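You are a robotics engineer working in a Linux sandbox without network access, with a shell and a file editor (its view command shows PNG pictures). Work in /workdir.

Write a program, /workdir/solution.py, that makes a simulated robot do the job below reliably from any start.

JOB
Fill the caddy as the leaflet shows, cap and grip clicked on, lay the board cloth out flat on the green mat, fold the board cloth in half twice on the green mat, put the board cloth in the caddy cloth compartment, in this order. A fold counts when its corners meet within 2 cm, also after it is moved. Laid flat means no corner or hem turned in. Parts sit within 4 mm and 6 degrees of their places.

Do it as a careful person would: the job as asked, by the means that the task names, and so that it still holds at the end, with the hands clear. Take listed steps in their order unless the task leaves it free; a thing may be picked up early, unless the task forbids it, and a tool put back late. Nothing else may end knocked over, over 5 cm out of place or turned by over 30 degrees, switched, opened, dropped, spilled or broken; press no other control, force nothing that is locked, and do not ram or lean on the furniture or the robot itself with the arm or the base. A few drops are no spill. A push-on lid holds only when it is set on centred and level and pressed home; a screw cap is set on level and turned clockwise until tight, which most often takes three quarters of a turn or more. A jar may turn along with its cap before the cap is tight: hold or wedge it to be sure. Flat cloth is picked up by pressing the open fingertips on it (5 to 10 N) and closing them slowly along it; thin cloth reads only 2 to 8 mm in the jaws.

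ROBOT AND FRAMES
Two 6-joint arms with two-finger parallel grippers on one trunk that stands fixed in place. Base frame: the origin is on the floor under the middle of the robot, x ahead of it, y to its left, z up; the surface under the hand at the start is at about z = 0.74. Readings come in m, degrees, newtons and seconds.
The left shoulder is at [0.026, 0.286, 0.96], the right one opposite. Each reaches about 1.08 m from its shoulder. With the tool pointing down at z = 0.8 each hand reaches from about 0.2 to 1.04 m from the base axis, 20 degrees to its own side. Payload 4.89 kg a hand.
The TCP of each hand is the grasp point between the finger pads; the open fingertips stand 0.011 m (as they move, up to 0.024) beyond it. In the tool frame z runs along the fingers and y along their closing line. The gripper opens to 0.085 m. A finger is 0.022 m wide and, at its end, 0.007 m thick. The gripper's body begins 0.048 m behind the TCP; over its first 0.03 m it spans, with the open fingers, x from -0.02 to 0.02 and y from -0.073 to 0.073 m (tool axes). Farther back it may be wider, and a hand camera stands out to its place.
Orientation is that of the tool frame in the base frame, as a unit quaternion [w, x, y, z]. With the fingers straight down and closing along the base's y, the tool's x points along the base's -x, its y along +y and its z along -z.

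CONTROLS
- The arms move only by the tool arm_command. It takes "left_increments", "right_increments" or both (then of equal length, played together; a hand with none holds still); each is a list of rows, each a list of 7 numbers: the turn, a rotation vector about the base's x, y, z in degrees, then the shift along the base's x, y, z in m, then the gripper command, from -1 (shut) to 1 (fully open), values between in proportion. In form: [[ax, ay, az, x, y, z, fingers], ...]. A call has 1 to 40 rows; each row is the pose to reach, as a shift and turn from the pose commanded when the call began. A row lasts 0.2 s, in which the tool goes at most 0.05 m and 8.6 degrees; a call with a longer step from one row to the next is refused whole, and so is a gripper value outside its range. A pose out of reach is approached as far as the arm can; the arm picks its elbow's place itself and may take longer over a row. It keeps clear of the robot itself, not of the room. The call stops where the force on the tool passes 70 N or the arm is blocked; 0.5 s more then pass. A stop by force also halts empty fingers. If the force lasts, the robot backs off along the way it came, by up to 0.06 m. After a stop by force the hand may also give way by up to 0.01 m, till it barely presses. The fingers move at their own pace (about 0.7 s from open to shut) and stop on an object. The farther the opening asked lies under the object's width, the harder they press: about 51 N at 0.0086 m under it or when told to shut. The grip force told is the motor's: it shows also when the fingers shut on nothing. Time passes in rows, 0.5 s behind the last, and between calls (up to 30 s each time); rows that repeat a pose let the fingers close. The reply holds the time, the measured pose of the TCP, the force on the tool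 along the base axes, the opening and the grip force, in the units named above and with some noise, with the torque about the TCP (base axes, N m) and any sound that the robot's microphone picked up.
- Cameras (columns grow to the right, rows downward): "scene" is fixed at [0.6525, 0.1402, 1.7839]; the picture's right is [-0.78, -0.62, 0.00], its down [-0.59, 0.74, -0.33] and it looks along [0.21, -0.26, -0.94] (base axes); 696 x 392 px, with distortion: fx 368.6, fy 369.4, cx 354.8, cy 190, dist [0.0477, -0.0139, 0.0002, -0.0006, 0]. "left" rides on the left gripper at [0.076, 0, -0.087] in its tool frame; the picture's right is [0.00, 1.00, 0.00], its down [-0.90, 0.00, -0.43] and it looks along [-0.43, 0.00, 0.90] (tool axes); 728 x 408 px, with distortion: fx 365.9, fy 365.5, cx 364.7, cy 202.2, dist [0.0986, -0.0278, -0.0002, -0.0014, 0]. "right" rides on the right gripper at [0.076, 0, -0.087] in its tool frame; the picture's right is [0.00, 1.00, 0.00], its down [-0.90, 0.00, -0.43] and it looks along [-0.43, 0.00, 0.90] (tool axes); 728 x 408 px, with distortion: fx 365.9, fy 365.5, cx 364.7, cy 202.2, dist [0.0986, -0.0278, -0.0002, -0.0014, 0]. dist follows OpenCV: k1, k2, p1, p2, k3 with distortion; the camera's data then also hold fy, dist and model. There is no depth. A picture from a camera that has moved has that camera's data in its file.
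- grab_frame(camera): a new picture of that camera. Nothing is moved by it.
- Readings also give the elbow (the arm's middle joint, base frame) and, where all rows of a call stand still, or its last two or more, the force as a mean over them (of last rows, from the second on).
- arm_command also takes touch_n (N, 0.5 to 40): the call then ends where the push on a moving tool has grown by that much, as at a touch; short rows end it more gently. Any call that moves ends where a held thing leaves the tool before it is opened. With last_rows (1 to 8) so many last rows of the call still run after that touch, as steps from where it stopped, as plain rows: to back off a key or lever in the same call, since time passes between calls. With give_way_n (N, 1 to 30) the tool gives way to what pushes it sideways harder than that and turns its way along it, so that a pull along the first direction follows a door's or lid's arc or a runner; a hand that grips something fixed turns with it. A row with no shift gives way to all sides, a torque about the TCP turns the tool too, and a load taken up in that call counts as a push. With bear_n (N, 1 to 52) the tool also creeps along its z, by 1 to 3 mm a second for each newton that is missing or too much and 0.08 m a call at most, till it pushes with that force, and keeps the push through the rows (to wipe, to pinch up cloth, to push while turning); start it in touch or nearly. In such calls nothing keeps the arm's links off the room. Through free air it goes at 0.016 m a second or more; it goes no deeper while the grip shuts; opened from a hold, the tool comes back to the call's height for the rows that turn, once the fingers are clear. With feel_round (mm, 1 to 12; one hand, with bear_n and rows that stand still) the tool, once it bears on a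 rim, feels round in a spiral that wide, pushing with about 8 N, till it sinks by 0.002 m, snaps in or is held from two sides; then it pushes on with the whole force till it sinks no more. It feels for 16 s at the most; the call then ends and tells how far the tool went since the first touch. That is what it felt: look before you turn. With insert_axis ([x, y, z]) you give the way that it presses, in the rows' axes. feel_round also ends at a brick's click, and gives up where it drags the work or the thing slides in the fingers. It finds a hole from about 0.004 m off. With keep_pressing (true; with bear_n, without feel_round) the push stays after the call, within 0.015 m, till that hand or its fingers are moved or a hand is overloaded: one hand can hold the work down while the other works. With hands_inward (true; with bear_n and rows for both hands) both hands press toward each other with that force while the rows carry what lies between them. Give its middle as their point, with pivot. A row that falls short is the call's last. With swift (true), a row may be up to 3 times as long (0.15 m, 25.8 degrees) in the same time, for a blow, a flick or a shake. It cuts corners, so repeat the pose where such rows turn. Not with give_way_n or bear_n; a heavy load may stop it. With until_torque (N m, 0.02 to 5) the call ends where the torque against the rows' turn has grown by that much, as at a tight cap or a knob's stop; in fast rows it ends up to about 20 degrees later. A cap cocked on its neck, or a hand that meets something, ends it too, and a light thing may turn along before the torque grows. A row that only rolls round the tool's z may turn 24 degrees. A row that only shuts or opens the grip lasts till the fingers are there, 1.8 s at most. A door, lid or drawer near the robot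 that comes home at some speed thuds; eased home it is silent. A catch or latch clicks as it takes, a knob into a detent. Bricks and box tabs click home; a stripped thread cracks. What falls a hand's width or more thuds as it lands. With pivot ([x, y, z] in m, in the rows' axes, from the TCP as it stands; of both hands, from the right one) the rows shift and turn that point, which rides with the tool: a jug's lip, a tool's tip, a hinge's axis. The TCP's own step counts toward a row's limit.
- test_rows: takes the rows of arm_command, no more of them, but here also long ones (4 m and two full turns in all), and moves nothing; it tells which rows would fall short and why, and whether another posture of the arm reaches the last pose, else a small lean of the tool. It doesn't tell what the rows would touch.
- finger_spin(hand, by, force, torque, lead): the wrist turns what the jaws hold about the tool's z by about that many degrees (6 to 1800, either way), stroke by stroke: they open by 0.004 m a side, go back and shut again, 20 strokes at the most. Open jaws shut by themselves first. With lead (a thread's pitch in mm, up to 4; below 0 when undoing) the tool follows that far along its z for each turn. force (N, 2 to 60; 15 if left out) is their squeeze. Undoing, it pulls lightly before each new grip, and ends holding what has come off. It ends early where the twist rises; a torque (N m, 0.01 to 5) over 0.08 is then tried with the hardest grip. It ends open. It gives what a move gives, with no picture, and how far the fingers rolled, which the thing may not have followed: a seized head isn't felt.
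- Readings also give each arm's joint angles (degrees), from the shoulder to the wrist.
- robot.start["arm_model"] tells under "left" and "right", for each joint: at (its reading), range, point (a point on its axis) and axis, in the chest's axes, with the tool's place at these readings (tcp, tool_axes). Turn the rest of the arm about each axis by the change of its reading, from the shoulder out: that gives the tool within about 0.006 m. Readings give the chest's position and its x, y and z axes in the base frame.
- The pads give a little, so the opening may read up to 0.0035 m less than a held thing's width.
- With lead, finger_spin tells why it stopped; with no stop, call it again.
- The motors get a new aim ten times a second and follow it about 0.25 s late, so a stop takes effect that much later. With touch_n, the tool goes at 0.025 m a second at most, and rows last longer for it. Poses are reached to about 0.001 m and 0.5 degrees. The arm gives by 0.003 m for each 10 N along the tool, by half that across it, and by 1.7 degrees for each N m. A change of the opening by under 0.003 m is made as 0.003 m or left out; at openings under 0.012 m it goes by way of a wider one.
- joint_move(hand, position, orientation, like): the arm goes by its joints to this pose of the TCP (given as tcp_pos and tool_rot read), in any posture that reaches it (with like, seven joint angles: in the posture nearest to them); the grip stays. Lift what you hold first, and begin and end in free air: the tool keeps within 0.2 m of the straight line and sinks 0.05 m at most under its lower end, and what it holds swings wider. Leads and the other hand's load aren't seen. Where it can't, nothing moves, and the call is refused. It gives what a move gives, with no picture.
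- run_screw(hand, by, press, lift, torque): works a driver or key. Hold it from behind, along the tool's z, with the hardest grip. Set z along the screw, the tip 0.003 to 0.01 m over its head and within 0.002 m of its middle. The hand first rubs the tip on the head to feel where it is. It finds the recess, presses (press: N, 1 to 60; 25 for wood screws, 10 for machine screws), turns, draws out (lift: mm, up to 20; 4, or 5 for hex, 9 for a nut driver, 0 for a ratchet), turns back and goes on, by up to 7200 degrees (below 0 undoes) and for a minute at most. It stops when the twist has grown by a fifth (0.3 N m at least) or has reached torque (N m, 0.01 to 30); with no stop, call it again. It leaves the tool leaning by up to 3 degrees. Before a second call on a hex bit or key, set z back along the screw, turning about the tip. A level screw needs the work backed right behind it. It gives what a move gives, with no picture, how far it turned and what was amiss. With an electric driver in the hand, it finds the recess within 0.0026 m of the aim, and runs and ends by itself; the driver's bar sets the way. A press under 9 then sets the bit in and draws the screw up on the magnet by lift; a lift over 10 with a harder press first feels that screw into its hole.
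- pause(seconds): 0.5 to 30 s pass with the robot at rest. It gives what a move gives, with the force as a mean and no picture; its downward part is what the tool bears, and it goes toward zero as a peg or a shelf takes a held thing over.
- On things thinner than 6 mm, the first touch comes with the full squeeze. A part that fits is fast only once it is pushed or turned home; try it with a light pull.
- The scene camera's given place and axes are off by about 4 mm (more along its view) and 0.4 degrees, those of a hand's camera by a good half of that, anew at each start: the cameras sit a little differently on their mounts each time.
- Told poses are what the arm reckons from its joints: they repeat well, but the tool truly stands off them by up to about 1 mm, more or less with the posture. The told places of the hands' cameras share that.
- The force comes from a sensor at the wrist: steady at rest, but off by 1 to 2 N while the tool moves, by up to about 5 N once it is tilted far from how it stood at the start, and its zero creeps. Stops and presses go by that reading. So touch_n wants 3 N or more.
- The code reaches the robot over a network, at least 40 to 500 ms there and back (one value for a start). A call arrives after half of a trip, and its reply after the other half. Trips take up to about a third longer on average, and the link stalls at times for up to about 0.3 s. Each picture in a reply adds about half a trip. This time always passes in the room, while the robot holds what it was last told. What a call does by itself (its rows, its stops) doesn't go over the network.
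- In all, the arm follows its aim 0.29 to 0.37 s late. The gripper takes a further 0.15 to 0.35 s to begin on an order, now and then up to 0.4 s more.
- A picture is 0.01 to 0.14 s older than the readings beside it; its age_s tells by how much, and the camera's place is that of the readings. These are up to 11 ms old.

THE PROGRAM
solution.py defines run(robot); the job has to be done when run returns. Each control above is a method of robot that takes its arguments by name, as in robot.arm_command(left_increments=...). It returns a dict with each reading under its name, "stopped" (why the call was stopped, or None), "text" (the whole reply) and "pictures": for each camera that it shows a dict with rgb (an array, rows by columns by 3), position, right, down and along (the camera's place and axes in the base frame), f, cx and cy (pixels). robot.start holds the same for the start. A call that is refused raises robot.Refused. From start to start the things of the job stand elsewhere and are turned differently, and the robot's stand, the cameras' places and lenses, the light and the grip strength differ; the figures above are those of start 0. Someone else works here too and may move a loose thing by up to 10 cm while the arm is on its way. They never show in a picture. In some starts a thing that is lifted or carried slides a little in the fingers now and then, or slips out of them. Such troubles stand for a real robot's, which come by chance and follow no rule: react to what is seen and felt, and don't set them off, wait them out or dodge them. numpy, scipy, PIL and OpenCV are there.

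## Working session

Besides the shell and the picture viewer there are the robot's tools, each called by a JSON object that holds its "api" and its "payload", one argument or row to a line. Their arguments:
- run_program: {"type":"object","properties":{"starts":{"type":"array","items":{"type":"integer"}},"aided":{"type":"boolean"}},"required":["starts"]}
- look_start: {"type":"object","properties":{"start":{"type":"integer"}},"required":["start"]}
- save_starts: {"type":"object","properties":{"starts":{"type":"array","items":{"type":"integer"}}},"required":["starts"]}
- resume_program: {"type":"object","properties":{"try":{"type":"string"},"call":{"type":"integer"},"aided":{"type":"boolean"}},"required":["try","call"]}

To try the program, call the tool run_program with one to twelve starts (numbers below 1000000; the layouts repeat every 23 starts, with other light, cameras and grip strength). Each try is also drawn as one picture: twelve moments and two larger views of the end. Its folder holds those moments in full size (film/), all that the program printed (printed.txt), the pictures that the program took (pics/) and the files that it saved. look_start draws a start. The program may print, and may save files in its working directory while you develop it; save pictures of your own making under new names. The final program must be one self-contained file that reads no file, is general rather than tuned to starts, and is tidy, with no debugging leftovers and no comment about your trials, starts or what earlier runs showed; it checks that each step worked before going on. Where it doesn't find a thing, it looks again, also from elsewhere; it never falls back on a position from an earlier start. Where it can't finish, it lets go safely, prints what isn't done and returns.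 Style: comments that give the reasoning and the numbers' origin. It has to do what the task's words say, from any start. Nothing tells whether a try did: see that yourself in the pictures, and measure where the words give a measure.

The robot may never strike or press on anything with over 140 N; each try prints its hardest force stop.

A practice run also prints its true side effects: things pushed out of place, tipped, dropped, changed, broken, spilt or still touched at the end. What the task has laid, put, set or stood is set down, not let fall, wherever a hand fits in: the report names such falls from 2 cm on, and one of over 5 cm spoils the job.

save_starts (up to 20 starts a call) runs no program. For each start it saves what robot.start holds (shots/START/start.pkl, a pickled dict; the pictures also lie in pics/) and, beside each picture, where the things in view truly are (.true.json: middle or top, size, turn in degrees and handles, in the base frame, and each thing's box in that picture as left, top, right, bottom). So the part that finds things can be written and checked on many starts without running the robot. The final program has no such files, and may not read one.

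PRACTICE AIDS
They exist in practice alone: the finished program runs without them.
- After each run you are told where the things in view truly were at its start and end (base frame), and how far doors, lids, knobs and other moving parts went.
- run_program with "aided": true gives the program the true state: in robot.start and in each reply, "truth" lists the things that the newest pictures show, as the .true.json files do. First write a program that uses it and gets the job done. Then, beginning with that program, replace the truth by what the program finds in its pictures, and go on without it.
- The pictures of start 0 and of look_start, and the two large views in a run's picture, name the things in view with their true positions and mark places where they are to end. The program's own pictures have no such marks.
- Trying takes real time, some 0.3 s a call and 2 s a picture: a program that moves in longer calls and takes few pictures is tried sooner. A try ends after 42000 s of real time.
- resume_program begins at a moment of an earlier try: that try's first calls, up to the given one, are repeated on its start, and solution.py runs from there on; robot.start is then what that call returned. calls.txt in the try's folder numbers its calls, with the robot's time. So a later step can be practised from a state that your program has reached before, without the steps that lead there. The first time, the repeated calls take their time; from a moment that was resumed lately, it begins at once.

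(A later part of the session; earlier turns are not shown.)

```bash
cd /workdir && cat src/d_kit.py
```

```text
# ---------------------------------------------------------------- filling the caddy

CLEAR_Z = TABLE + 0.155   # the pens, tallest on the table, reach up 0.14
UNDER = {'grip': 'pad', 'cap': 'bottle'}    # what clicks onto what
AMPLE = 0.012             # room beyond this is not worth a more awkward pose


def choose(hand, P, R, cost, gap, balls, load=None, between=np.empty((0, 4))):
    """The best of these hand poses, and a straight way from it up above everything.

    `load` is a held Thing in the tool's frame, `between` the balls of what is to come between
    the jaws. Returns (index, way up, room) or None.
    """
    index = np.flatnonzero(in_reach(hand, P, R) & (lowest(P, R, gap) > TABLE + 0.0015))
    if not len(index):
        return None
    balls = balls[norm(balls[:, :2] - P[:, :2].mean(0)) < 0.3]
    index = index[np.argsort(cost[index])][:4000]
    room = np.concatenate([clearance(hand, P[part], R[part], gap, balls)
                           for part in np.array_split(index, len(index) // 400 + 1)])

    def price(k, room):
        return cost[k] + 8000 * np.maximum(AMPLE - room, 0)

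    best = None
    slants = grid([0, -0.015, -0.035, -0.06, -0.1], [0, -0.03, 0.03, -0.08, 0.08])
    shares = np.linspace(0.12, 1, 8)
    for j in np.argsort(price(index, room))[:40]:
        k = index[j]
        if best and price(k, room[j]) >= best[0]:
            break
        carried = np.empty((0, 4))
        if load is not None:
            carried = load.out_of(P[k], R[k]).balls()
        bottom = min([lowest(P[k], R[k], gap), *(carried[:, 2] - carried[:, 3])])
        for slant in slants:
            way = at(slant, max(CLEAR_Z - bottom, 0.03))
            path, same = P[k] + shares[:, None] * way, np.repeat(R[k][None], len(shares), 0)
            if not in_reach(hand, path, same).all():
                continue
            free = min(room[j], clearance(hand, path, same, gap, balls).min(),
                       clearance(hand, path, same, gap, between).min() * 2)
            if load is not None:
                free = min(free, *(0.006 + room_between(carried + [*(share * way), 0], balls)
                                   for share in shares[1:]))
            total = price(k, free) + 60 * norm(slant)
            if best is None or total < best[0]:
                best = (total, k, way, free)
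    return best[1:] if best else None


class Slipped(Exception):
    """The part is no longer in the jaws."""


class Kit:
    """Puts the parts into the caddy with the right hand."""

    def __init__(self, arms, eyes):
        self.arms, self.eyes = arms, eyes
        self.things = eyes.things

    def travel(self, pose, gap):
        """Go to a pose above everything, from another such pose."""
        self.arms.gap[RIGHT] = gap
        self.arms.travel(RIGHT, pose)

    def carry(self, *poses, **options):
        """Move with the load, and make sure that it is still there."""
        arms, load = self.arms, self.eyes.load
        done = arms.move(RIGHT, *poses, **options)
        self.things[load.name] = load.out_of(*arms.pose(RIGHT))
        # The jaws are asked to go 7 mm under its width, and only get there without it.
        if arms.opening(RIGHT) < load.shape.width - 0.005 or 'left the tool' in arms.last['text']:
            raise Slipped
        return done

    def rise(self):
        """Open a little, and go straight up until the hand is above everything."""
        arms = self.arms
        self.eyes.load = None
        arms.grip({RIGHT: min(arms.gap[RIGHT] + 0.017, OPEN)}, hold=1)
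        p, R = arms.pose(RIGHT)
        found = choose(RIGHT, p[None], R[None], np.zeros(1), arms.gap[RIGHT], self.eyes.fixed)
        arms.move(RIGHT, (p + (found[1] if found else [-0.05, 0, 0.15]), R), step=0.03)

    # ---- taking

    def grasps(self, part):
        """Hand poses that take a part, their costs, the opening, and which hold it squarely."""
        shape = part.shape
        if shape.length:
            # The jaws close across a box; it comes round to them if they are a little askew.
            spin, lean, roll, flip, back = grid(
                np.arange(-30, 31, 6), np.arange(-54, 55, 3), [0, -8, 8], [0, 180], [0, 0.02, -0.02, 0.035, -0.035]).T
            gap, cost = shape.width + 0.022, abs(spin) + 300 * abs(back) + 0.3 * abs(lean)
            square = (spin == 0) & (roll == 0) & (back == 0)
        else:
            spin, lean, roll, flip = grid(
                np.arange(-180, 180, 5), np.arange(0, 61, 3), [0, -8, 8, -16, 16], [0, 180]).T
            # What has fallen over is taken half way between, so that the hand can stand it up.
            gap, cost = shape.width + 0.014, 0.3 * abs(lean - (0 if part.upright else 42))
            square, back = (roll == 0) & (part.upright or bool(shape.grip_z)), 0 * spin
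        R = tool(spin, lean, roll) @ rz(flip)
        # The pads' middle, 5 mm beyond the TCP, goes on the part's axis.
        P = -0.005 * R[:, :, 2] * [1, 1, 0] + back[:, None] * [1, 0, 0]
        if shape.grip_z:
            P[:, 2] = shape.grip_z
        else:
            # Low parts are held by their upper part, so that the fingers clear their seat.
            slope = tip(shape.width) * R[:, 2, 2] - 0.011 * abs(R[:, 2, 0])
            P[:, 2] = np.where(square & (abs(lean) < 25), 0.0065, 0.003) - slope + gap / 2 * abs(R[:, 2, 1])
        P, R = part.place(P), part.R @ R
        if not part.upright:
            floor = part.place(shape.outline)[:, 2].min()
            P[:, 2] += np.maximum(floor + 0.002 - lowest(P, R, shape.width), 0)
            cost = cost + 100 * abs(R[:, 2, 1])     # both fingers have to get down beside it
        return P, R, cost + abs(roll) + 15 * ~square + 0.02 * abs(posture(RIGHT, P, R)[1]), gap, square

    def plan_take(self, part):
        """The hand's pose and opening, its way up, the room it has, and if it holds squarely."""
        P, R, cost, gap, square = self.grasps(part)
        if part.name in PENS:
            cost = cost + 30 * (R[:, 2, 2] < -0.97)   # a lean of 14 degrees reaches every hole
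        balls = self.eyes.obstacles(part.name)
        found = choose(RIGHT, P, R, cost, gap, balls, between=part.balls())
        if found is None:
            return None
        k = found[0]
        found = choose(RIGHT, P[[k]], R[[k]], cost[[k]], gap, balls, part.into(P[k], R[k]), part.balls()) or found
        return P[k], R[k], gap, found[1], found[2], square[k]

    def approach(self, name):
        """Bring the open hand to just above a part, looking twice that it is still there."""
        arms, eyes = self.arms, self.eyes
        for _ in range(5):
            part = self.things[name]
            plan = self.plan_take(part)
            if plan is None or plan[4] < 0.001:
                raise Trouble(f'there is no room to take the {name}')
            p, R, gap, way, room, square = plan
            dbg('take', name, part.p, 'lean %.0f' % np.degrees(np.arccos(-R[2, 2])), 'roll %.0f' % posture(RIGHT, p, R)[1], way, room, square)  #DBG
            self.travel((p + way, R), gap)
            grasp = (p - part.middle, R)
            for share in (0.3, None):
                seen = eyes.check(name, eyes.snap(RIGHT))
                now = self.things[name]
                if not seen or norm(now.p - part.p) > 0.006:
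                    break
                swing = rz(wrap(now.yaw - part.yaw) if part.shape.length else 0)
                p, R = now.middle + swing @ grasp[0], swing @ grasp[1]
                if share is None:
                    return p, R, way, square
                arms.move(RIGHT, (p + share * way, R), step=0.035, hold=1)
            dbg('MOVED', name, seen, loud=True)  #DBG
            arms.move(RIGHT, (p + way, R))
            if not seen:
                eyes.find(name)
        raise Trouble(f'the {name} does not keep still')

    def take(self, name):
        """Grip a part and lift it clear. True if it sits squarely in the jaws."""
        arms = self.arms
        p, R, way, square = self.approach(name)
        part = self.things[name]
        arms.move(RIGHT, (p + 0.02 * unit(way), R), step=0.03)
        arms.move(RIGHT, (p, R), touch_n=6)
        dbg('  at', arms.pos(RIGHT) - p, arms.force(RIGHT))  #DBG
        if norm(arms.pos(RIGHT) - p) > 0.004:
            raise Slipped   # a finger has landed on something
        arms.grip({RIGHT: part.shape.width - 0.007}, rows=2, hold=2)
        dbg('  held', arms.opening(RIGHT), arms.last['right_grasp_force'], arms.force(RIGHT), arms.pos(RIGHT) - p)  #DBG
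        p, R = arms.pose(RIGHT)
        self.eyes.load = load = Thing(name, part.p, part.R).into(p, R)
        if abs(arms.opening(RIGHT) - part.shape.width + 0.001) > 0.004:
            raise Slipped
        load.p[1] -= load.middle[1] if square else 0    # the jaws have centred it
        first = 0.032 if part.sunk > 0.02 else 0.004    # straight up out of a hole
        self.carry((p + first * UP, R), (p + way, R), step=0.03)
        return square

    def check_load(self, picture):
        """Allow for a part that has slid down in the jaws. False if it has come askew."""
        pose = self.arms.pose(RIGHT)
        held = self.eyes.load.out_of(*pose)
        now = max((fit(held.moved(np.array([0, 0, -slid, 0, 0, 0])), [picture], IN_HAND)
                   for slid in (0, 0.004, 0.009)), key=lambda thing: round(thing.match, 1))
        dbg('  load', held.name, 'match %.2f views %.2f' % (now.match, now.views), ((now.p - held.p) * 1000).round(1))  #DBG
        self.eyes.audit(held.name, held, 'inhand')  #DBG
        if now.match >= FOUND and abs(now.p[2] - held.p[2]) > 0.003:
            self.eyes.load = now.into(*pose)
        return now.match >= 0.5 or now.views < 0.1

    # ---- putting

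    def plan_put(self, goal, skip=()):
        """The hand pose that holds the load at its goal, and the way down to it."""
        load = self.eyes.load
        turns = np.array([0., 180.]) if load.shape.length else np.arange(0., 360., 5)
        R = goal.R @ rz(turns) @ load.R.T
        P = goal.p - R @ load.p
        cost = 0.05 * abs(posture(RIGHT, P, R)[1] - posture(RIGHT, *self.arms.pose(RIGHT))[1])
        balls = self.eyes.obstacles(load.name, *skip)
        found = choose(RIGHT, P, R, cost, load.shape.width + 0.01, balls, load)
        if found is None or found[2] < 0.002:
            return None
        return P[found[0]], R[found[0]], found[1]

    def let_go(self, way):
        arms = self.arms
        arms.grip({RIGHT: self.eyes.load.shape.width + 0.01}, hold=1)
        self.eyes.load = None
        p = arms.pos(RIGHT)
        arms.move(RIGHT, (p + 0.015 * UP, None), (p + way, None), step=0.03, hold=1)

    def free_spot(self, name):
        spots = grid(np.arange(0.66, 0.87, 0.02), self.eyes.mat.p[1] - np.arange(0.2, 0.8, 0.02), [TABLE])
        balls = self.eyes.obstacles(name)
        free = (norm(spots[:, None, :2] - balls[:, :2]) - balls[:, 3]).min(1)
        caddy = self.things['caddy']
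        free[(abs((spots - caddy.p) @ caddy.R)[:, :2] < CADDY_HALF).all(1)] = 0
        free[self.eyes.on_mat(spots, 0.07)] = 0
        return spots[np.argmax(np.minimum(free, 0.13) - 0.05 * norm(spots - [0.78, -0.4, TABLE]))]

    def set_down(self):
        """Stand the held part on a free spot nearby, to take it again more squarely."""
        load = self.eyes.load
        goal = Thing(load.name, self.free_spot(load.name), rz(load.out_of(*self.arms.pose(RIGHT)).yaw))
        plan = self.plan_put(goal)
        if plan is None:
            raise Trouble(f'there is no room to set the {load.name} down')
        p, R, way = plan
        self.carry((p + way, R))
        self.carry((p + 0.025 * UP, R), step=0.035)
        self.carry((p - 0.01 * UP, R), touch_n=3)
        dbg('  set down', load.name, goal.p, self.arms.pos(RIGHT) - p)  #DBG
        self.let_go(way)
        self.things[load.name] = goal

    def seat(self, name):
        """Where a part belongs, and how deep it sinks on its way there."""
        caddy = self.things['caddy']
        level = rz(caddy.yaw)
        if name in UNDER:
            under = next(thing for thing in caddy.carried() if thing.name == UNDER[name])
            height, depth = (0.0145, 0.009) if name == 'grip' else (0.091, 0.025)
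            return Thing(name, under.p + height * UP, rz(under.yaw)), depth
        spot = (RECESS if name == 'pad' else BOTTLE_HOLE if name == 'bottle'
                else PEN_HOLES[self.eyes.dots.index(name)])
        depth = CADDY_TOP - spot[2]
        return Thing(name, caddy.place(at(spot, CADDY_TOP)) - depth * UP, level, sunk=depth + 0.002), depth

    def press(self):
        """Bear straight down, harder and harder, until a snap is heard; it may take 45 N."""
        arms = self.arms
        for force in (20, 36, 52):
            if not self.snapped():
                arms.send({RIGHT: [arms.pose(RIGHT)] * 6}, bear_n=force, insert_axis=[0, 0, -1])
                dbg('  press', force, arms.pos(RIGHT), arms.force(RIGHT), arms.opening(RIGHT))  #DBG

    def snapped(self):
        """A part snaps as it goes home, and pops if it is pulled off again."""
        return self.arms.heard.rfind('snap') > self.arms.heard.rfind('pop')

    def press_on_top(self, name):
        """Press a part home with the shut fingertips, for want of a snap while it was held."""
        arms, part = self.arms, self.things[name]
        R = arms.rot(RIGHT)
        p = part.place([0, 0, part.shape.height]) - tip(0) * R[:, 2]
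        self.travel((at(p, max(p[2] + 0.03, arms.pos(RIGHT)[2])), R), 0)
        arms.move(RIGHT, (p + 0.015 * UP, R))
        arms.move(RIGHT, (p - 0.006 * UP, R), touch_n=6)
        self.press()
        arms.travel(RIGHT, (at(p, CLEAR_Z + 0.03), R))
        arms.grip({RIGHT: OPEN})

    def insert(self):
        """Put the held part into its seat. False if the hand cannot get there as it holds it."""
        arms, eyes = self.arms, self.eyes
        name = eyes.load.name
        skip = ('caddy', UNDER.get(name))
        for _ in range(4):
            plan = self.plan_put(self.seat(name)[0], skip)
            if plan is None:
                return False
            p, R, way = plan
            dbg('put', name, p, 'roll %.0f' % posture(RIGHT, p, R)[1], way)  #DBG
            caddy = self.things['caddy']
            aside = -0.04 * caddy.R[:, 1] if eyes.load.shape.length else 0   # a box would hide the holes
            self.carry((p + way + aside, R), hold=1)
            picture = eyes.snap(RIGHT)
            if not self.check_load(picture):
                return False
            if not eyes.check('caddy', picture):
                eyes.find('caddy')
            elif norm(self.things['caddy'].p - caddy.p) < 0.006:
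                # A second look from close by leaves the least of the camera's error.
                goal, depth = self.seat(name)
                above = min((R for R in self.turned_like(goal, R)), key=lambda Q: norm(turn_of(Q @ R.T)))
                p, R = goal.p - above @ eyes.load.p, above
                self.carry((p + way, R), (p + (depth + 0.025) * UP, R), step=0.03, hold=1)
                if eyes.check('caddy', eyes.snap(RIGHT)) and norm(self.seat(name)[0].p - goal.p) < 0.004:
                    break
                self.carry((p + way, R))
                eyes.find('caddy')
            dbg('MOVED caddy', loud=True)  #DBG
        else:
            raise Trouble('the caddy does not keep still')
        goal, depth = self.seat(name)
        p = goal.p - R @ eyes.load.p
        arms.heard = ''
        self.carry((p + (depth + 0.008) * UP, R), step=0.02)
        self.carry((p - 0.004 * UP, R), touch_n=4, hold=1)
        dbg('  touch', name, arms.pos(RIGHT) - p, arms.force(RIGHT))  #DBG
        high = arms.pos(RIGHT)[2] - p[2]
        if name == 'pad' and high > 0.002:
            self.tap_round(p, R, high)
        elif high > max(0.004, min(depth - 0.004, 0.007)):   # it stands on a rim
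            arms.send({RIGHT: [arms.pose(RIGHT)] * 3}, bear_n=8, feel_round=3, insert_axis=[0, 0, -1])
            dbg('  felt', name, arms.pos(RIGHT) - p, arms.force(RIGHT), arms.opening(RIGHT))  #DBG
        if name in UNDER:
            arms.grip({RIGHT: 0}, hold=1)   # the hardest grip, or the jaws slide down the part
            self.press()
            dbg('  CLICK', name, self.snapped(), arms.pos(RIGHT) - p, loud=not self.snapped())  #DBG
        else:
            arms.shift(RIGHT, arms.force(RIGHT) * 0.0003)   # the arm gives 0.3 mm a newton
        self.let_go(way)
        self.things[name] = goal
        return True

    def tap_round(self, p, R, high):
        """Try the pad a little to each side until it sinks; felt round, it would drag the caddy.

        The recess is 5 mm deep and leaves it 1 to 1.2 mm a side.
        """
        sides = grid([0, -1, 1], [0, -1, 1])[[1, 2, 3, 6, 4, 5, 7, 8]]
        for side in [*(0.0015 * sides), *(0.003 * sides[:4]), (0, 0)]:
            q = p + self.things['caddy'].R @ at(side, 0)
            self.carry((at(self.arms.pos(RIGHT), p[2] + high + 0.003), R), (q + (high + 0.003) * UP, R))
            self.carry((q - 0.004 * UP, R), touch_n=4, hold=1)
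            dbg('  tap', side, self.arms.pos(RIGHT) - p, loud=True)  #DBG
            if self.arms.pos(RIGHT)[2] - p[2] < high - 0.0025:
                break

    def turned_like(self, goal, R):
        """The hand's orientations near R that hold the load as its goal lies."""
        load = self.eyes.load
        return goal.R @ rz([0, 180]) @ load.R.T if load.shape.length else [R]

    def in_place(self, name):
        """Whether a part sits in its seat; from then on the caddy carries it."""
        part, goal, caddy = self.things[name], self.seat(name)[0], self.things['caddy']
        askew = abs(wrap(part.yaw - goal.yaw, 180)) if part.shape.length else 0
        # All but the pad are held to a millimetre by their holes, if they are in them at all.
        if norm(part.p - goal.p) > (0.003 if name == 'pad' else 0.007) or part.R[2, 2] < np.cos(np.radians(5)) or askew > 5:
            return False
        if name in UNDER and not self.snapped():
            dbg('NO SNAP', name, loud=True)  #DBG
            self.press_on_top(name)
            if not self.snapped():
                raise Trouble(f'the {name} does not click on')
        del self.things[name]
        caddy.contents = (*caddy.contents, goal.into(caddy.p, caddy.R))
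        return True

    def fit(self, name):
        eyes = self.eyes
        self.arms.heard = ''
        for _ in range(7):
            try:
                if not (self.take(name) and self.insert()):
                    self.set_down()
                    continue
                picture = eyes.snap(RIGHT)
                if eyes.check(name, picture) and eyes.check('caddy', picture) and self.in_place(name):
                    return
                dbg('NOT IN PLACE', name, loud=True)  #DBG
            except Slipped:
                dbg('SLIPPED', name, self.arms.last['time'], self.arms.pos(RIGHT), loud=True)  #DBG
                self.rise()
            eyes.find(name, also=[self.seat(name)[0]])
            dbg('   found', name, self.things[name].p, self.things[name].R[2, 2], loud=True)  #DBG
            if self.in_place(name):
                return
        raise Trouble(f'the {name} is not in its place')

    # ---- the caddy

    def slide_caddy(self, stops):
        """Hold the compartment's wall and slide the caddy through these (x, y, yaw)."""
        arms, eyes, caddy = self.arms, self.eyes, self.things['caddy']
        holds = [(caddy.place([x, y, 0.037]), spin) for x, y, spin in
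                 [(-0.1025, -0.02, 90), (0.1025, -0.02, 90), (-0.1025, -0.09, 90), (0.1025, -0.09, 90),
                  (0, -0.1535, 0)]]
        P = np.array([p for p, _ in holds for _ in range(14)])
        R = np.array([tool(caddy.yaw + spin + flip, lean) for _, spin in holds
                      for flip in (0, 180) for lean in (0, -10, 10, -20, 20, -30, 30)])
        cost = 100 * (1 + R[:, 2, 2]) + 30 * norm(P - caddy.p)
        poses, start = [], np.array([*caddy.p[:2], caddy.yaw])
        for stop in stops:
            stop = np.array([*stop[:2], start[2] + wrap(stop[2] - start[2])])
            count = int(max(norm(stop[:2] - start[:2]) / 0.02, abs(stop[2] - start[2]) / 6)) + 1
            poses += [start + (stop - start) * k / count for k in range(1, count + 1)]
            start = stop
        moved = [(at(s, caddy.p[2]) + (P - caddy.p) @ rz(s[2] - caddy.yaw).T, rz(s[2] - caddy.yaw) @ R)
                 for s in poses]
        rolls = np.array([posture(RIGHT, *pose)[1] for pose in [(P, R), *moved]])
        fine = np.all([in_reach(RIGHT, *pose) for pose in moved], 0) & (abs(np.diff(rolls, axis=0)).max(0) < 90)
        found = fine.any() and choose(RIGHT, P[fine], R[fine], cost[fine], 0.03, eyes.obstacles('caddy'))
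        if not found:
            raise Trouble('there is no hold on the caddy')
        k, way = np.flatnonzero(fine)[found[0]], found[1]
        self.travel((P[k] + way, R[k]), 0.03)
        arms.move(RIGHT, (P[k] + 0.03 * UP, R[k]), step=0.035)
        held = arms.move(RIGHT, (P[k], R[k]), touch_n=6)
        if held:
            arms.grip({RIGHT: 0}, rows=2, hold=2)
            dbg('wall', arms.opening(RIGHT), arms.force(RIGHT), arms.pos(RIGHT) - P[k])  #DBG
            # The wall is 5 mm thick, and pulls sideways only if it is not where it was seen.
            held = 0.002 < arms.opening(RIGHT) < 0.007
        if held:
            arms.send({RIGHT: [(p[k], r[k]) for p, r in moved + moved[-1:]]})
            dbg('slid', arms.force(RIGHT), arms.torque(RIGHT))  #DBG
            self.things['caddy'] = caddy.into(P[k], R[k]).out_of(*arms.pose(RIGHT))
        arms.grip({RIGHT: 0.03}, hold=1)
        p = arms.pos(RIGHT)
        arms.move(RIGHT, (p + 0.03 * UP, None), (p + [-0.02, 0, 0.155], None))
        self.see_caddy()

    def see_caddy(self):
        """Look at the block from the compartment's side, where the pens hide least of it."""
        caddy = self.things['caddy']
        self.arms.gap[RIGHT] = OPEN
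        picture = self.eyes.look(RIGHT, caddy.place([0, 0.12, CADDY_TOP]), np.clip(wrap(caddy.yaw + 90), -90, 90), 0.3)
        if not self.eyes.check('caddy', picture):
            self.eyes.find('caddy')

    def draw_caddy_near(self):
        """Slide the caddy, past the loose parts, until an upright hand reaches its block."""
        caddy = self.things['caddy']
        others = self.eyes.obstacles('caddy', *(thing.name for thing in caddy.contents))
        now = min(room_between(caddy.balls(), others), 0.012) - 0.002
        best = None
        for by in grid(np.arange(-0.16, 0.01, 0.02), np.arange(-0.1, 0.11, 0.02), [0]):
            far = [norm((caddy.place(spot) + by - BASE[RIGHT])[:2]) - limit for spot, limit in
                   [(RECESS, 0.87), (BOTTLE_HOLE, 0.87), (PEN_HOLES[0], 0.935), (PEN_HOLES[3], 0.935)]]
            cost = norm(by) + 10 * max(0, *far)
            # Its middle stays well on the table.
            if caddy.p[0] + by[0] > 0.7 and (best is None or cost < best[0]) and all(
                    room_between(caddy.balls() + [*(by * share), 0], others) > now
                    for share in (0.25, 0.5, 0.75, 1)):
                best = (cost, by)
        if best and norm(best[1]) > 0.005:
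            self.slide_caddy([(*(caddy.p + best[1])[:2], caddy.yaw)])

    def fill(self):
        self.draw_caddy_near()
        order = ['pad', 'grip', 'bottle', 'cap', *self.eyes.dots]
        while order:
            name = order[0]
            plan = self.plan_take(self.things[name])
            if plan is None or plan[4] < 0.004:
                # Pens that box a part in have to go first.
                name = min((pen for pen in order if pen in PENS), default=name,
                           key=lambda pen: norm(self.things[pen].p - self.things[name].p))
                dbg('boxed in', order[0], loud=True)  #DBG
            self.fit(name)
            order.remove(name)

    def park_caddy(self):
        """Slide the caddy off the mat and turn its compartment toward the robot."""
        y = self.eyes.mat.p[1]
        goal, free = (0.755, y - 0.295, -90), (0.73, y - 0.365)     # there it can turn without touching
        for _ in range(5):
            caddy = self.things['caddy']
            off = wrap(goal[2] - caddy.yaw)
            if norm(caddy.p[:2] - goal[:2]) < 0.008 and abs(off) < 2.5:
                return
            yaw = caddy.yaw + np.clip(off, -100, 100)   # the wrist cannot follow a half turn
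            stops = [(free[0], caddy.p[1], caddy.yaw), (*free, caddy.yaw), (*free, yaw)] if abs(off) > 6 else [
                (goal[0], caddy.p[1], yaw)]
            self.slide_caddy(stops + [goal] * int(abs(off) <= 100))
        raise Trouble('the caddy is not off the mat')
```

```bash
cd /workdir && cat dev/core.py | head -250; cat dev/cl.py
```

```text
import numpy as np, cv2, pickle, json, time
from scipy.spatial.transform import Rotation
np.set_printoptions(precision=4,suppress=True,linewidth=150)
UP = np.array([0., 0., 1.])
DOWN = np.diag([-1., 1., -1.])
BASE = {'left': np.array([0.06, 0.42, 0.96]), 'right': np.array([0.06, -0.42, 0.96])}
SIDE = {'left': -1, 'right': 1}
def unit(v):
    v = np.asarray(v, float); return v / np.maximum(np.linalg.norm(v, axis=-1, keepdims=True), 1e-12)
def turn(rv): return Rotation.from_rotvec(rv, degrees=True).as_matrix()
def turn_of(R): return Rotation.from_matrix(R).as_rotvec(degrees=True)
def rz(a): return turn([0, 0, a])
def tool(spin=0., pitch=0., roll=0.):
    return rz(spin) @ turn([0, -pitch, 0]) @ turn([roll, 0, 0]) @ DOWN
def at(xy, z): return np.array([xy[0], xy[1], z], float)
def bearing(v): return np.degrees(np.arctan2(v[1], v[0]))
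def heading(a): return np.array([np.cos(np.radians(a)), np.sin(np.radians(a))])
def wrap(a, period=360): return (a + period / 2) % period - period / 2
def wrist(hand, p, z):
    w = p - 0.242 * z; d = w - BASE[hand]
    h = np.arctan2(d[..., 1], d[..., 0]) - SIDE[hand] * np.arcsin(0.134 / np.hypot(d[..., 0], d[..., 1]))
    n = np.stack([-np.sin(h), np.cos(h), 0 * h], -1)
    return w, n, unit(np.cross(z, n))
def posture(hand, p, R):
    z = R[..., 2]; w, n, u = wrist(hand, p, z)
    d = w - 0.1 * u - BASE[hand] - SIDE[hand] * 0.134 * n
    stretch = np.linalg.norm(d, axis=-1)
    roll = np.degrees(np.arctan2((np.cross(-u, R[..., 0]) * -z).sum(-1), (-u * R[..., 0]).sum(-1)))
    return stretch, roll
def rolled(hand, p, z, roll):
    u = wrist(hand, p, z)[2]; x = turn(-z * roll) @ -u
    return np.stack([x, np.cross(z, x), z], -1)
def tip(gap): return 0.0245 - 0.0568 + np.sqrt(0.057 ** 2 - (gap / 2 - 0.005) ** 2)
def project(p, X):
    d = np.asarray(X, float) - p['position']; z = d @ p['along']; x = d @ p['right'] / z; y = d @ p['down'] / z
    k1, k2, p1, p2, k3 = p['dist']; r2 = x * x + y * y; k = 1 + r2 * (k1 + r2 * (k2 + r2 * k3))
    xd = x * k + 2 * p1 * x * y + p2 * (r2 + 2 * x * x); yd = y * k + p1 * (r2 + 2 * y * y) + 2 * p2 * x * y
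    uv = np.stack([p['f'] * xd + p['cx'], p['fy'] * yd + p['cy']], -1)
    return np.where(((z <= 0) | (r2 > 2.2))[..., None], -1e4, uv)
def top(p, z, x0, x1, y0, y1, res):
    xs = np.arange(x1, x0, -res); ys = np.arange(y1, y0, -res)
    X = np.stack([*np.meshgrid(xs, ys, indexing='ij'), np.full((len(xs), len(ys)), z)], -1)
    uv = project(p, X).astype(np.float32)
    return cv2.remap(p['rgb'], uv[..., 0], uv[..., 1], cv2.INTER_CUBIC)
CAM = np.array([0.076, 0, -0.087]); ALONG = np.array([-0.43, 0, 0.903])
class Bot:
    def __init__(s, robot):
        s.r = robot; s.last = robot.start; s.P = {}; s.truth = robot.start.get('truth')
        s.gap = {h: (lambda g: 0 if g < 0.012 else g)(robot.start[h + '_finger_gap']) for h in BASE}
    def pos(s, h): return np.array(s.last[h + '_tcp_pos'])
    def rot(s, h): w, x, y, z = s.last[h + '_tool_rot']; return Rotation.from_quat([x, y, z, w]).as_matrix()
    def opening(s, h): return s.last[h + '_finger_gap']
    def force(s, h): return np.array(s.last.get(h + '_mean force', s.last[h + '_force']))
    def send(s, poses, gaps=None, **kw):
        """poses: hand -> list of (p, R)"""
        n = len(next(iter(poses.values()))); k = 0
        while k < n:
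            rows = {}
            for h, path in poses.items():
                p0, R0 = s.pos(h), s.rot(h); rows[h] = []
                for j, (p, R) in enumerate(path[k:k + 40]):
                    rv = turn_of(R @ R0.T)
                    if np.linalg.norm(rv) > 165: break
                    g = gaps[h][k + j] if gaps and h in gaps else s.gap[h]
                    rows[h].append([*map(float, rv), *map(float, p - p0), float(np.clip(g / 0.0425 - 1, -1, 1))])
            m = min(map(len, rows.values()))
            s.last = s.r.arm_command(**{h + '_increments': r[:m] for h, r in rows.items()}, **kw); k += m
            for l in s.last['text'].split('\n'):
                if 'force on the tool changed' in l: continue
                if 'reach' in l or 'sound' in l or 'heard' in l or 'stopped' in l or 'click' in l or 'went' in l: print('   !', s.last['time'], l[:250])
            if s.last['stopped'] or 'out of reach' in s.last['text']: break
        if gaps:
            for h in gaps: s.gap[h] = gaps[h][-1]
        return s.last
    def go(s, step=0.045, hold=0, ease=False, **kw):
        """left=/right=: pose or list of poses (same number); pose = (p,R)"""
        way = {h: kw.pop(h) for h in BASE if h in kw}
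        way = {h: [w] if isinstance(w, tuple) else list(w) for h, w in way.items()}
        poses = {h: [] for h in way}; cur = {h: (s.pos(h), s.rot(h)) for h in way}
        for i in range(len(next(iter(way.values())))):
            seg = {h: (cur[h], (np.array(way[h][i][0], float), cur[h][1] if way[h][i][1] is None else way[h][i][1])) for h in way}
            n = 1
            for h, (a, b) in seg.items():
                dr = abs(posture(h, *b)[1] - posture(h, *a)[1]); dz = np.degrees(np.arccos(np.clip(a[1][:, 2] @ b[1][:, 2], -1, 1)))
                n = max(n, np.linalg.norm(b[0] - a[0]) / step, (dr + dz) / 7.5 + np.linalg.norm(b[0] - a[0]) * 15)
            n = int(np.ceil(n * (1.5 if ease else 1)))
            for h, (a, b) in seg.items():
                r0, r1 = posture(h, *a)[1], posture(h, *b)[1]
                for t in np.arange(1, n + 1) / n:
                    if ease: t = t * t * (3 - 2 * t)
                    p = a[0] + t * (b[0] - a[0]); z = unit(a[1][:, 2] + t * (b[1][:, 2] - a[1][:, 2]))
                    poses[h].append((p, rolled(h, p, z, r0 + t * (r1 - r0))))
                cur[h] = b
        for h in poses: poses[h] += [poses[h][-1]] * hold
        return s.send(poses, **kw)
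    def grip(s, n=1, hold=0, **kw):
        g = {h: kw.pop(h) for h in BASE if h in kw}
        return s.send({h: [(s.pos(h), s.rot(h))] * (n + hold) for h in g}, {h: list(np.linspace(s.gap[h], g[h], n + 1)[1:]) + [g[h]] * hold for h in g}, **kw)
    def grab(s, c, name=None):
        r = s.r.grab_frame(camera=c); p = r['pictures'][c]; s.truth = r.get('truth')
        if name:
            name = '%02d_%s' % (len(s.P), name); s.P[name] = dict(p, truth=s.truth, state={k: v for k, v in s.last.items() if k.startswith(('left', 'right', 'time'))})
            cv2.imwrite('v_' + name + '.png', p['rgb'][:, :, ::-1]); pickle.dump(s.P[name], open('v_' + name + '.pkl', 'wb'))
        return p
    def thing(s, name): return [t for t in s.truth if t['name'] == name][0]
    def view(s, h, target, dist, spin=0, pitch=-25.5):
        R = tool(spin, pitch); return np.array(target) - dist * (R @ ALONG) - R @ CAM, R
def lean_for(h, p, spin, lim=0.808):
    best=None
    for sp in (spin, spin+180):
        for pitch in sorted(range(-45,46,5),key=abs):
            R=tool(sp,pitch); st,roll=posture(h,p,R)
            if st<lim and abs(roll)<170:
                c=abs(pitch)+abs(roll)*0.05
                if best is None or c<best[0]: best=(c,R)
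                break
    return best[1] if best else None
def pinch(b, pts, gap=0.05, Rs=None, n=3, bear=7, high=0.86):
    # pts: hand -> (xy, spin)
    Rs=Rs or {h:lean_for(h,at(q,0.79),sp) for h,(q,sp) in pts.items()}
    for h in pts: b.gap[h]=gap
    tcp=lambda h,z: at(pts[h][0],z)-tip(gap)*Rs[h][:,2]
    b.go(**{h:[(tcp(h,high),Rs[h]),(tcp(h,0.76),Rs[h])] for h in pts})
    for h in pts:
        b.go(**{h:(tcp(h,0.735),Rs[h])},touch_n=4)
        r=b.grip(**{h:0},n=n,hold=2,bear_n=bear,insert_axis=[0,0,-1])
        print('pinched',h,b.pos(h),'pitch',np.degrees(np.arccos(-Rs[h][2,2])).round(),b.opening(h),b.force(h),r['time'])
    return all(b.opening(h)>0.001 for h in pts)
def cloth(b,cam='scene',name=None):
    b.grab(cam,name); cl=b.thing('board cloth'); C=np.array(cl['own_corners'])
    print('  cloth',name,C.tolist(),cl['lies_open'],cl['top_z'],'sides',np.linalg.norm(C-np.roll(C,1,0),axis=1).round(3))
    return np.array(cl['centre']),C
def shove_caddy(b,y0):
    t=b.thing('kit caddy'); c=np.array(t['centre'][:2]); a=t['yaw']; M=rz(a)[:2,:2]
    ext=abs(M[1,0])*0.105+abs(M[1,1])*0.156
    need=c[1]+ext-(y0-0.2)
    if need<=0: return
    opts=[(c+M@np.array(l),a+s) for l,s in [((0.1025,0.0),90),((-0.1025,0.0),90),((0,-0.1535),0)]]
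    q,sp=min(opts,key=lambda o:np.linalg.norm(o[0]-BASE['right'][:2]))
    R=lean_for('right',at(q,0.8),sp); b.gap['right']=0.03
    b.go(right=[(at(q,0.95),R),(at(q,0.777),R)]); b.grip(right=0,hold=2); print('wall',b.opening('right'),b.force('right'))
    d=np.array([min(0,0.77-c[0]),-need,0])
    b.go(right=(b.pos('right')+d,None),step=0.02); print('slid',b.force('right'),b.last['right_wrist_torque'])
    b.grip(right=0.03); b.go(right=(b.pos('right')+[0,0,0.2],None))
def orange(rgb):
    f=cv2.GaussianBlur(rgb.astype(np.float32),(0,0),0.8); r,g,b=f[...,0],f[...,1],f[...,2]
    return ((r-g)>0.13*(r+g+b)+3)&(g>b)
class Top:
    def __init__(s,p,c,half=0.3,z=0.743,res=0.001):
        s.x1,s.y1,s.res=c[0]+half,c[1]+half,res
        s.rgb=top(p,z,c[0]-half,s.x1,c[1]-half,s.y1,res)
    def xy(s,cr): cr=np.asarray(cr,float); return np.stack([s.x1-cr[...,1]*s.res,s.y1-cr[...,0]*s.res],-1)
    def px(s,xy): xy=np.asarray(xy,float); return np.stack([(s.y1-xy[...,1])/s.res,(s.x1-xy[...,0])/s.res],-1)
def outline(T):
    m=cv2.morphologyEx(orange(T.rgb).astype(np.uint8),cv2.MORPH_CLOSE,np.ones((3,3)))
    c=max(cv2.findContours(m,cv2.RETR_EXTERNAL,cv2.CHAIN_APPROX_NONE)[0],key=cv2.contourArea)
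    T.mask=np.zeros_like(m); cv2.drawContours(T.mask,[c],-1,1,-1); T.area=T.mask.sum()*T.res**2
    P=T.xy(c[:,0]); P=(np.roll(P,1,0)+P+np.roll(P,-1,0))/3
    if np.sum(P[:,0]*np.roll(P[:,1],-1)-P[:,1]*np.roll(P[:,0],-1))<0: P=P[::-1]
    s=np.r_[0,np.cumsum(np.linalg.norm(np.roll(P,-1,0)-P,axis=1))]; t=np.arange(0,s[-1],0.001)
    P=np.vstack([P,P[:1]]); T.P=P=np.stack([np.interp(t,s,P[:,0]),np.interp(t,s,P[:,1])],1)
    a,b_=np.roll(P,22,0)-P,np.roll(P,-22,0)-P
    ang=np.degrees(np.arctan2(b_[:,0]*a[:,1]-b_[:,1]*a[:,0],(a*b_).sum(1)))%360
    out=[]
    for i in np.argsort(ang):
        if ang[i]>150: break
        if ang[i]>ang[np.arange(i-15,i+16)%len(P)].min(): continue
        u=unit(P[(i-28)%len(P)]-P[(i-5)%len(P)]); v=unit(P[(i+28)%len(P)]-P[(i+5)%len(P)])
        out.append(dict(p=P[i],i=i,angle=float(ang[i]),into=unit(unit(a[i])+unit(b_[i])),u=u,v=v))
    T.corners=out
    return T
def look_cloth(b,h,c,name,hgt=0.42):
    best=None
    for sp in range(-160,161,20):
        for pitch in (-25,-15,-5):
            p,R=b.view(h,at(c,0.74),hgt,sp,pitch); st,roll=posture(h,p,R)
            if st<0.80 and abs(roll)<165:
                cost=(pitch+25)*3+abs(roll)*0.1
                if best is None or cost<best[0]: best=(cost,p,R)
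    b.gap[h]=0.085
    b.go(**{h:[(at(b.pos(h),max(b.pos(h)[2],0.88)),None),best[1:]]},hold=1)
    p=b.grab(h,name); T=outline(Top(p,c))
    im=T.rgb[:,:,::-1].copy(); cl=b.thing('board cloth'); T.C=np.array(cl['own_corners'])
    for k,q in enumerate(T.px(T.C[:,:2])): cv2.circle(im,tuple(map(int,q)),3,(255,0,0),-1); cv2.putText(im,str(k),(int(q[0])+4,int(q[1])),0,0.5,(255,0,0),1)
    for k in T.corners: q=T.px(k['p']-0.02*k['into']); cv2.putText(im,'%d'%k['angle'],(int(q[0])-10,int(q[1])+4),0,0.45,(0,0,0),1)
    cv2.putText(im,'%s area %.4f open %.2f'%(name,T.area,cl['lies_open']),(5,585),0,0.6,(0,0,255),2)
    cv2.imwrite('t_%02d_%s.png'%(len(b.P)-1,name),im)
    print('  ',name,'area %.4f'%T.area,'open',cl['lies_open'],'top',cl['top_z'],'sides',np.linalg.norm(T.C-np.roll(T.C,1,0),axis=1).round(3))
    return T
PARK={'left':([0.55,0.55,1.02],tool()),'right':([0.55,-0.45,1.02],tool())}
def radial(h,p,lean):
    a=bearing((p-BASE[h])[:2])-SIDE[h]*8
    return tool(a,lean)
def tips(p,R,gap=0.0): return (np.array(p)-tip(gap)*R[:,2],R)
def tipof(b,h): return b.pos(h)+tip(0)*b.rot(h)[:,2]
def stretch(b,fmax=4):
    L,Rr='left','right'; d=unit(at(b.pos(L)-b.pos(Rr),0))
    b.go(**{h:(b.pos(h),None) for h in BASE},hold=2); f0=(b.force(Rr)-b.force(L))@d; log=[]
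    for k in range(22):
        b.go(**{h:(b.pos(h)-SIDE[h]*0.004*d,None) for h in BASE},hold=2)
        w=np.linalg.norm(tipof(b,L)-tipof(b,Rr)); f=((b.force(Rr)-b.force(L))@d-f0)/2; log.append((round(w,3),round(f,1)))
        if f>fmax or w>0.3: break
    print('stretch',np.array(log[-3:]).tolist(),b.opening(L),b.opening(Rr))
    return w-0.006
def heap_pick(b,T):
    k=min(T.corners,key=lambda k:np.linalg.norm(k['p']-T.C[2,:2]))
    k2=min(T.corners,key=lambda k:np.linalg.norm(k['p']-T.C[3,:2]))
    pinch(b,{'left':(k['p']+0.03*k['into'],bearing(k['into']))},gap=0.045,Rs={'left':tool(np.clip(bearing(k['into']),-160,160))})
    q=k2['p']+0.03*k2['into']
    for dev in (0,15,-15,30,-30,45,-45,60,-60,90):
        R=lean_for('right',at(q,0.80),bearing(k2['into'])+dev)
        if R is not None: break
    pinch(b,{'right':(q,0)},gap=0.045,Rs={'right':R})
def press(b,pts,Rs,gap=0.0,high=0.80,n=4):
    for h in pts: b.gap[h]=gap
    tcp=lambda h,z: at(pts[h],z)-tip(gap)*Rs[h][:,2]
    b.go(**{h:[(tcp(h,high),Rs[h]),(tcp(h,0.755),Rs[h])] for h in pts})
    for h in pts: b.go(**{h:(tcp(h,0.735),Rs[h])},touch_n=n)
    print('pressed',[(h,tipof(b,h).round(4).tolist(),b.force(h).tolist()) for h in pts])
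def pinch2(b,pts,Rs,gap=0.04,bear=7,n=4,high=0.82):
    for h in pts: b.gap[h]=gap
    tcp=lambda h,z: at(pts[h],z)-tip(gap)*Rs[h][:,2]
    b.go(**{h:[(tcp(h,high),Rs[h]),(tcp(h,0.756),Rs[h])] for h in pts})
    for h in pts: b.go(**{h:(tcp(h,0.735),Rs[h])},touch_n=4)
    b.grip(**{h:0 for h in pts},n=n,hold=2,bear_n=bear,insert_axis=[0,0,-1])
    print('pinched',[(h,tipof(b,h).round(4).tolist(),np.round(pts[h],4).tolist(),b.opening(h)) for h in pts])
def edge_pinch(b,pts,inward,Rs,take=0.028,gap=0.04,n=8,bear=8,tilt=3):
    # pts: points on the edge; inward: unit xy
    m=at(inward,0); ax=np.cross(m,UP); Rs={h:turn(ax*tilt)@R for h,R in Rs.items()}
    for h in pts: b.gap[h]=gap
    tcp=lambda h,z: at(pts[h],z)+m*(take-gap/2)-tip(gap)*Rs[h][:,2]
    b.go(**{h:[(tcp(h,0.80),Rs[h]),(tcp(h,0.756),Rs[h])] for h in pts})
    for h in pts: b.go(**{h:(tcp(h,0.735),Rs[h])},touch_n=4)
    f=[min(k,n)/n for k in range(1,n+3)]
    b.send({h:[(b.pos(h)+m*gap/2*t*0.9,Rs[h]) for t in f] for h in pts},{h:[gap*(1-t) for t in f] for h in pts},bear_n=bear,insert_axis=[0,0,-1])
    print('edge pinched',[(h,tipof(b,h).round(4).tolist(),b.opening(h)) for h in pts])
def side_view(b,h,target,name,spin=0,pitch=55,dist=0.2):
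    b.gap[h]=0.085
    b.go(**{h:b.view(h,target,dist,spin,pitch)}); return cloth(b,h,name)
```

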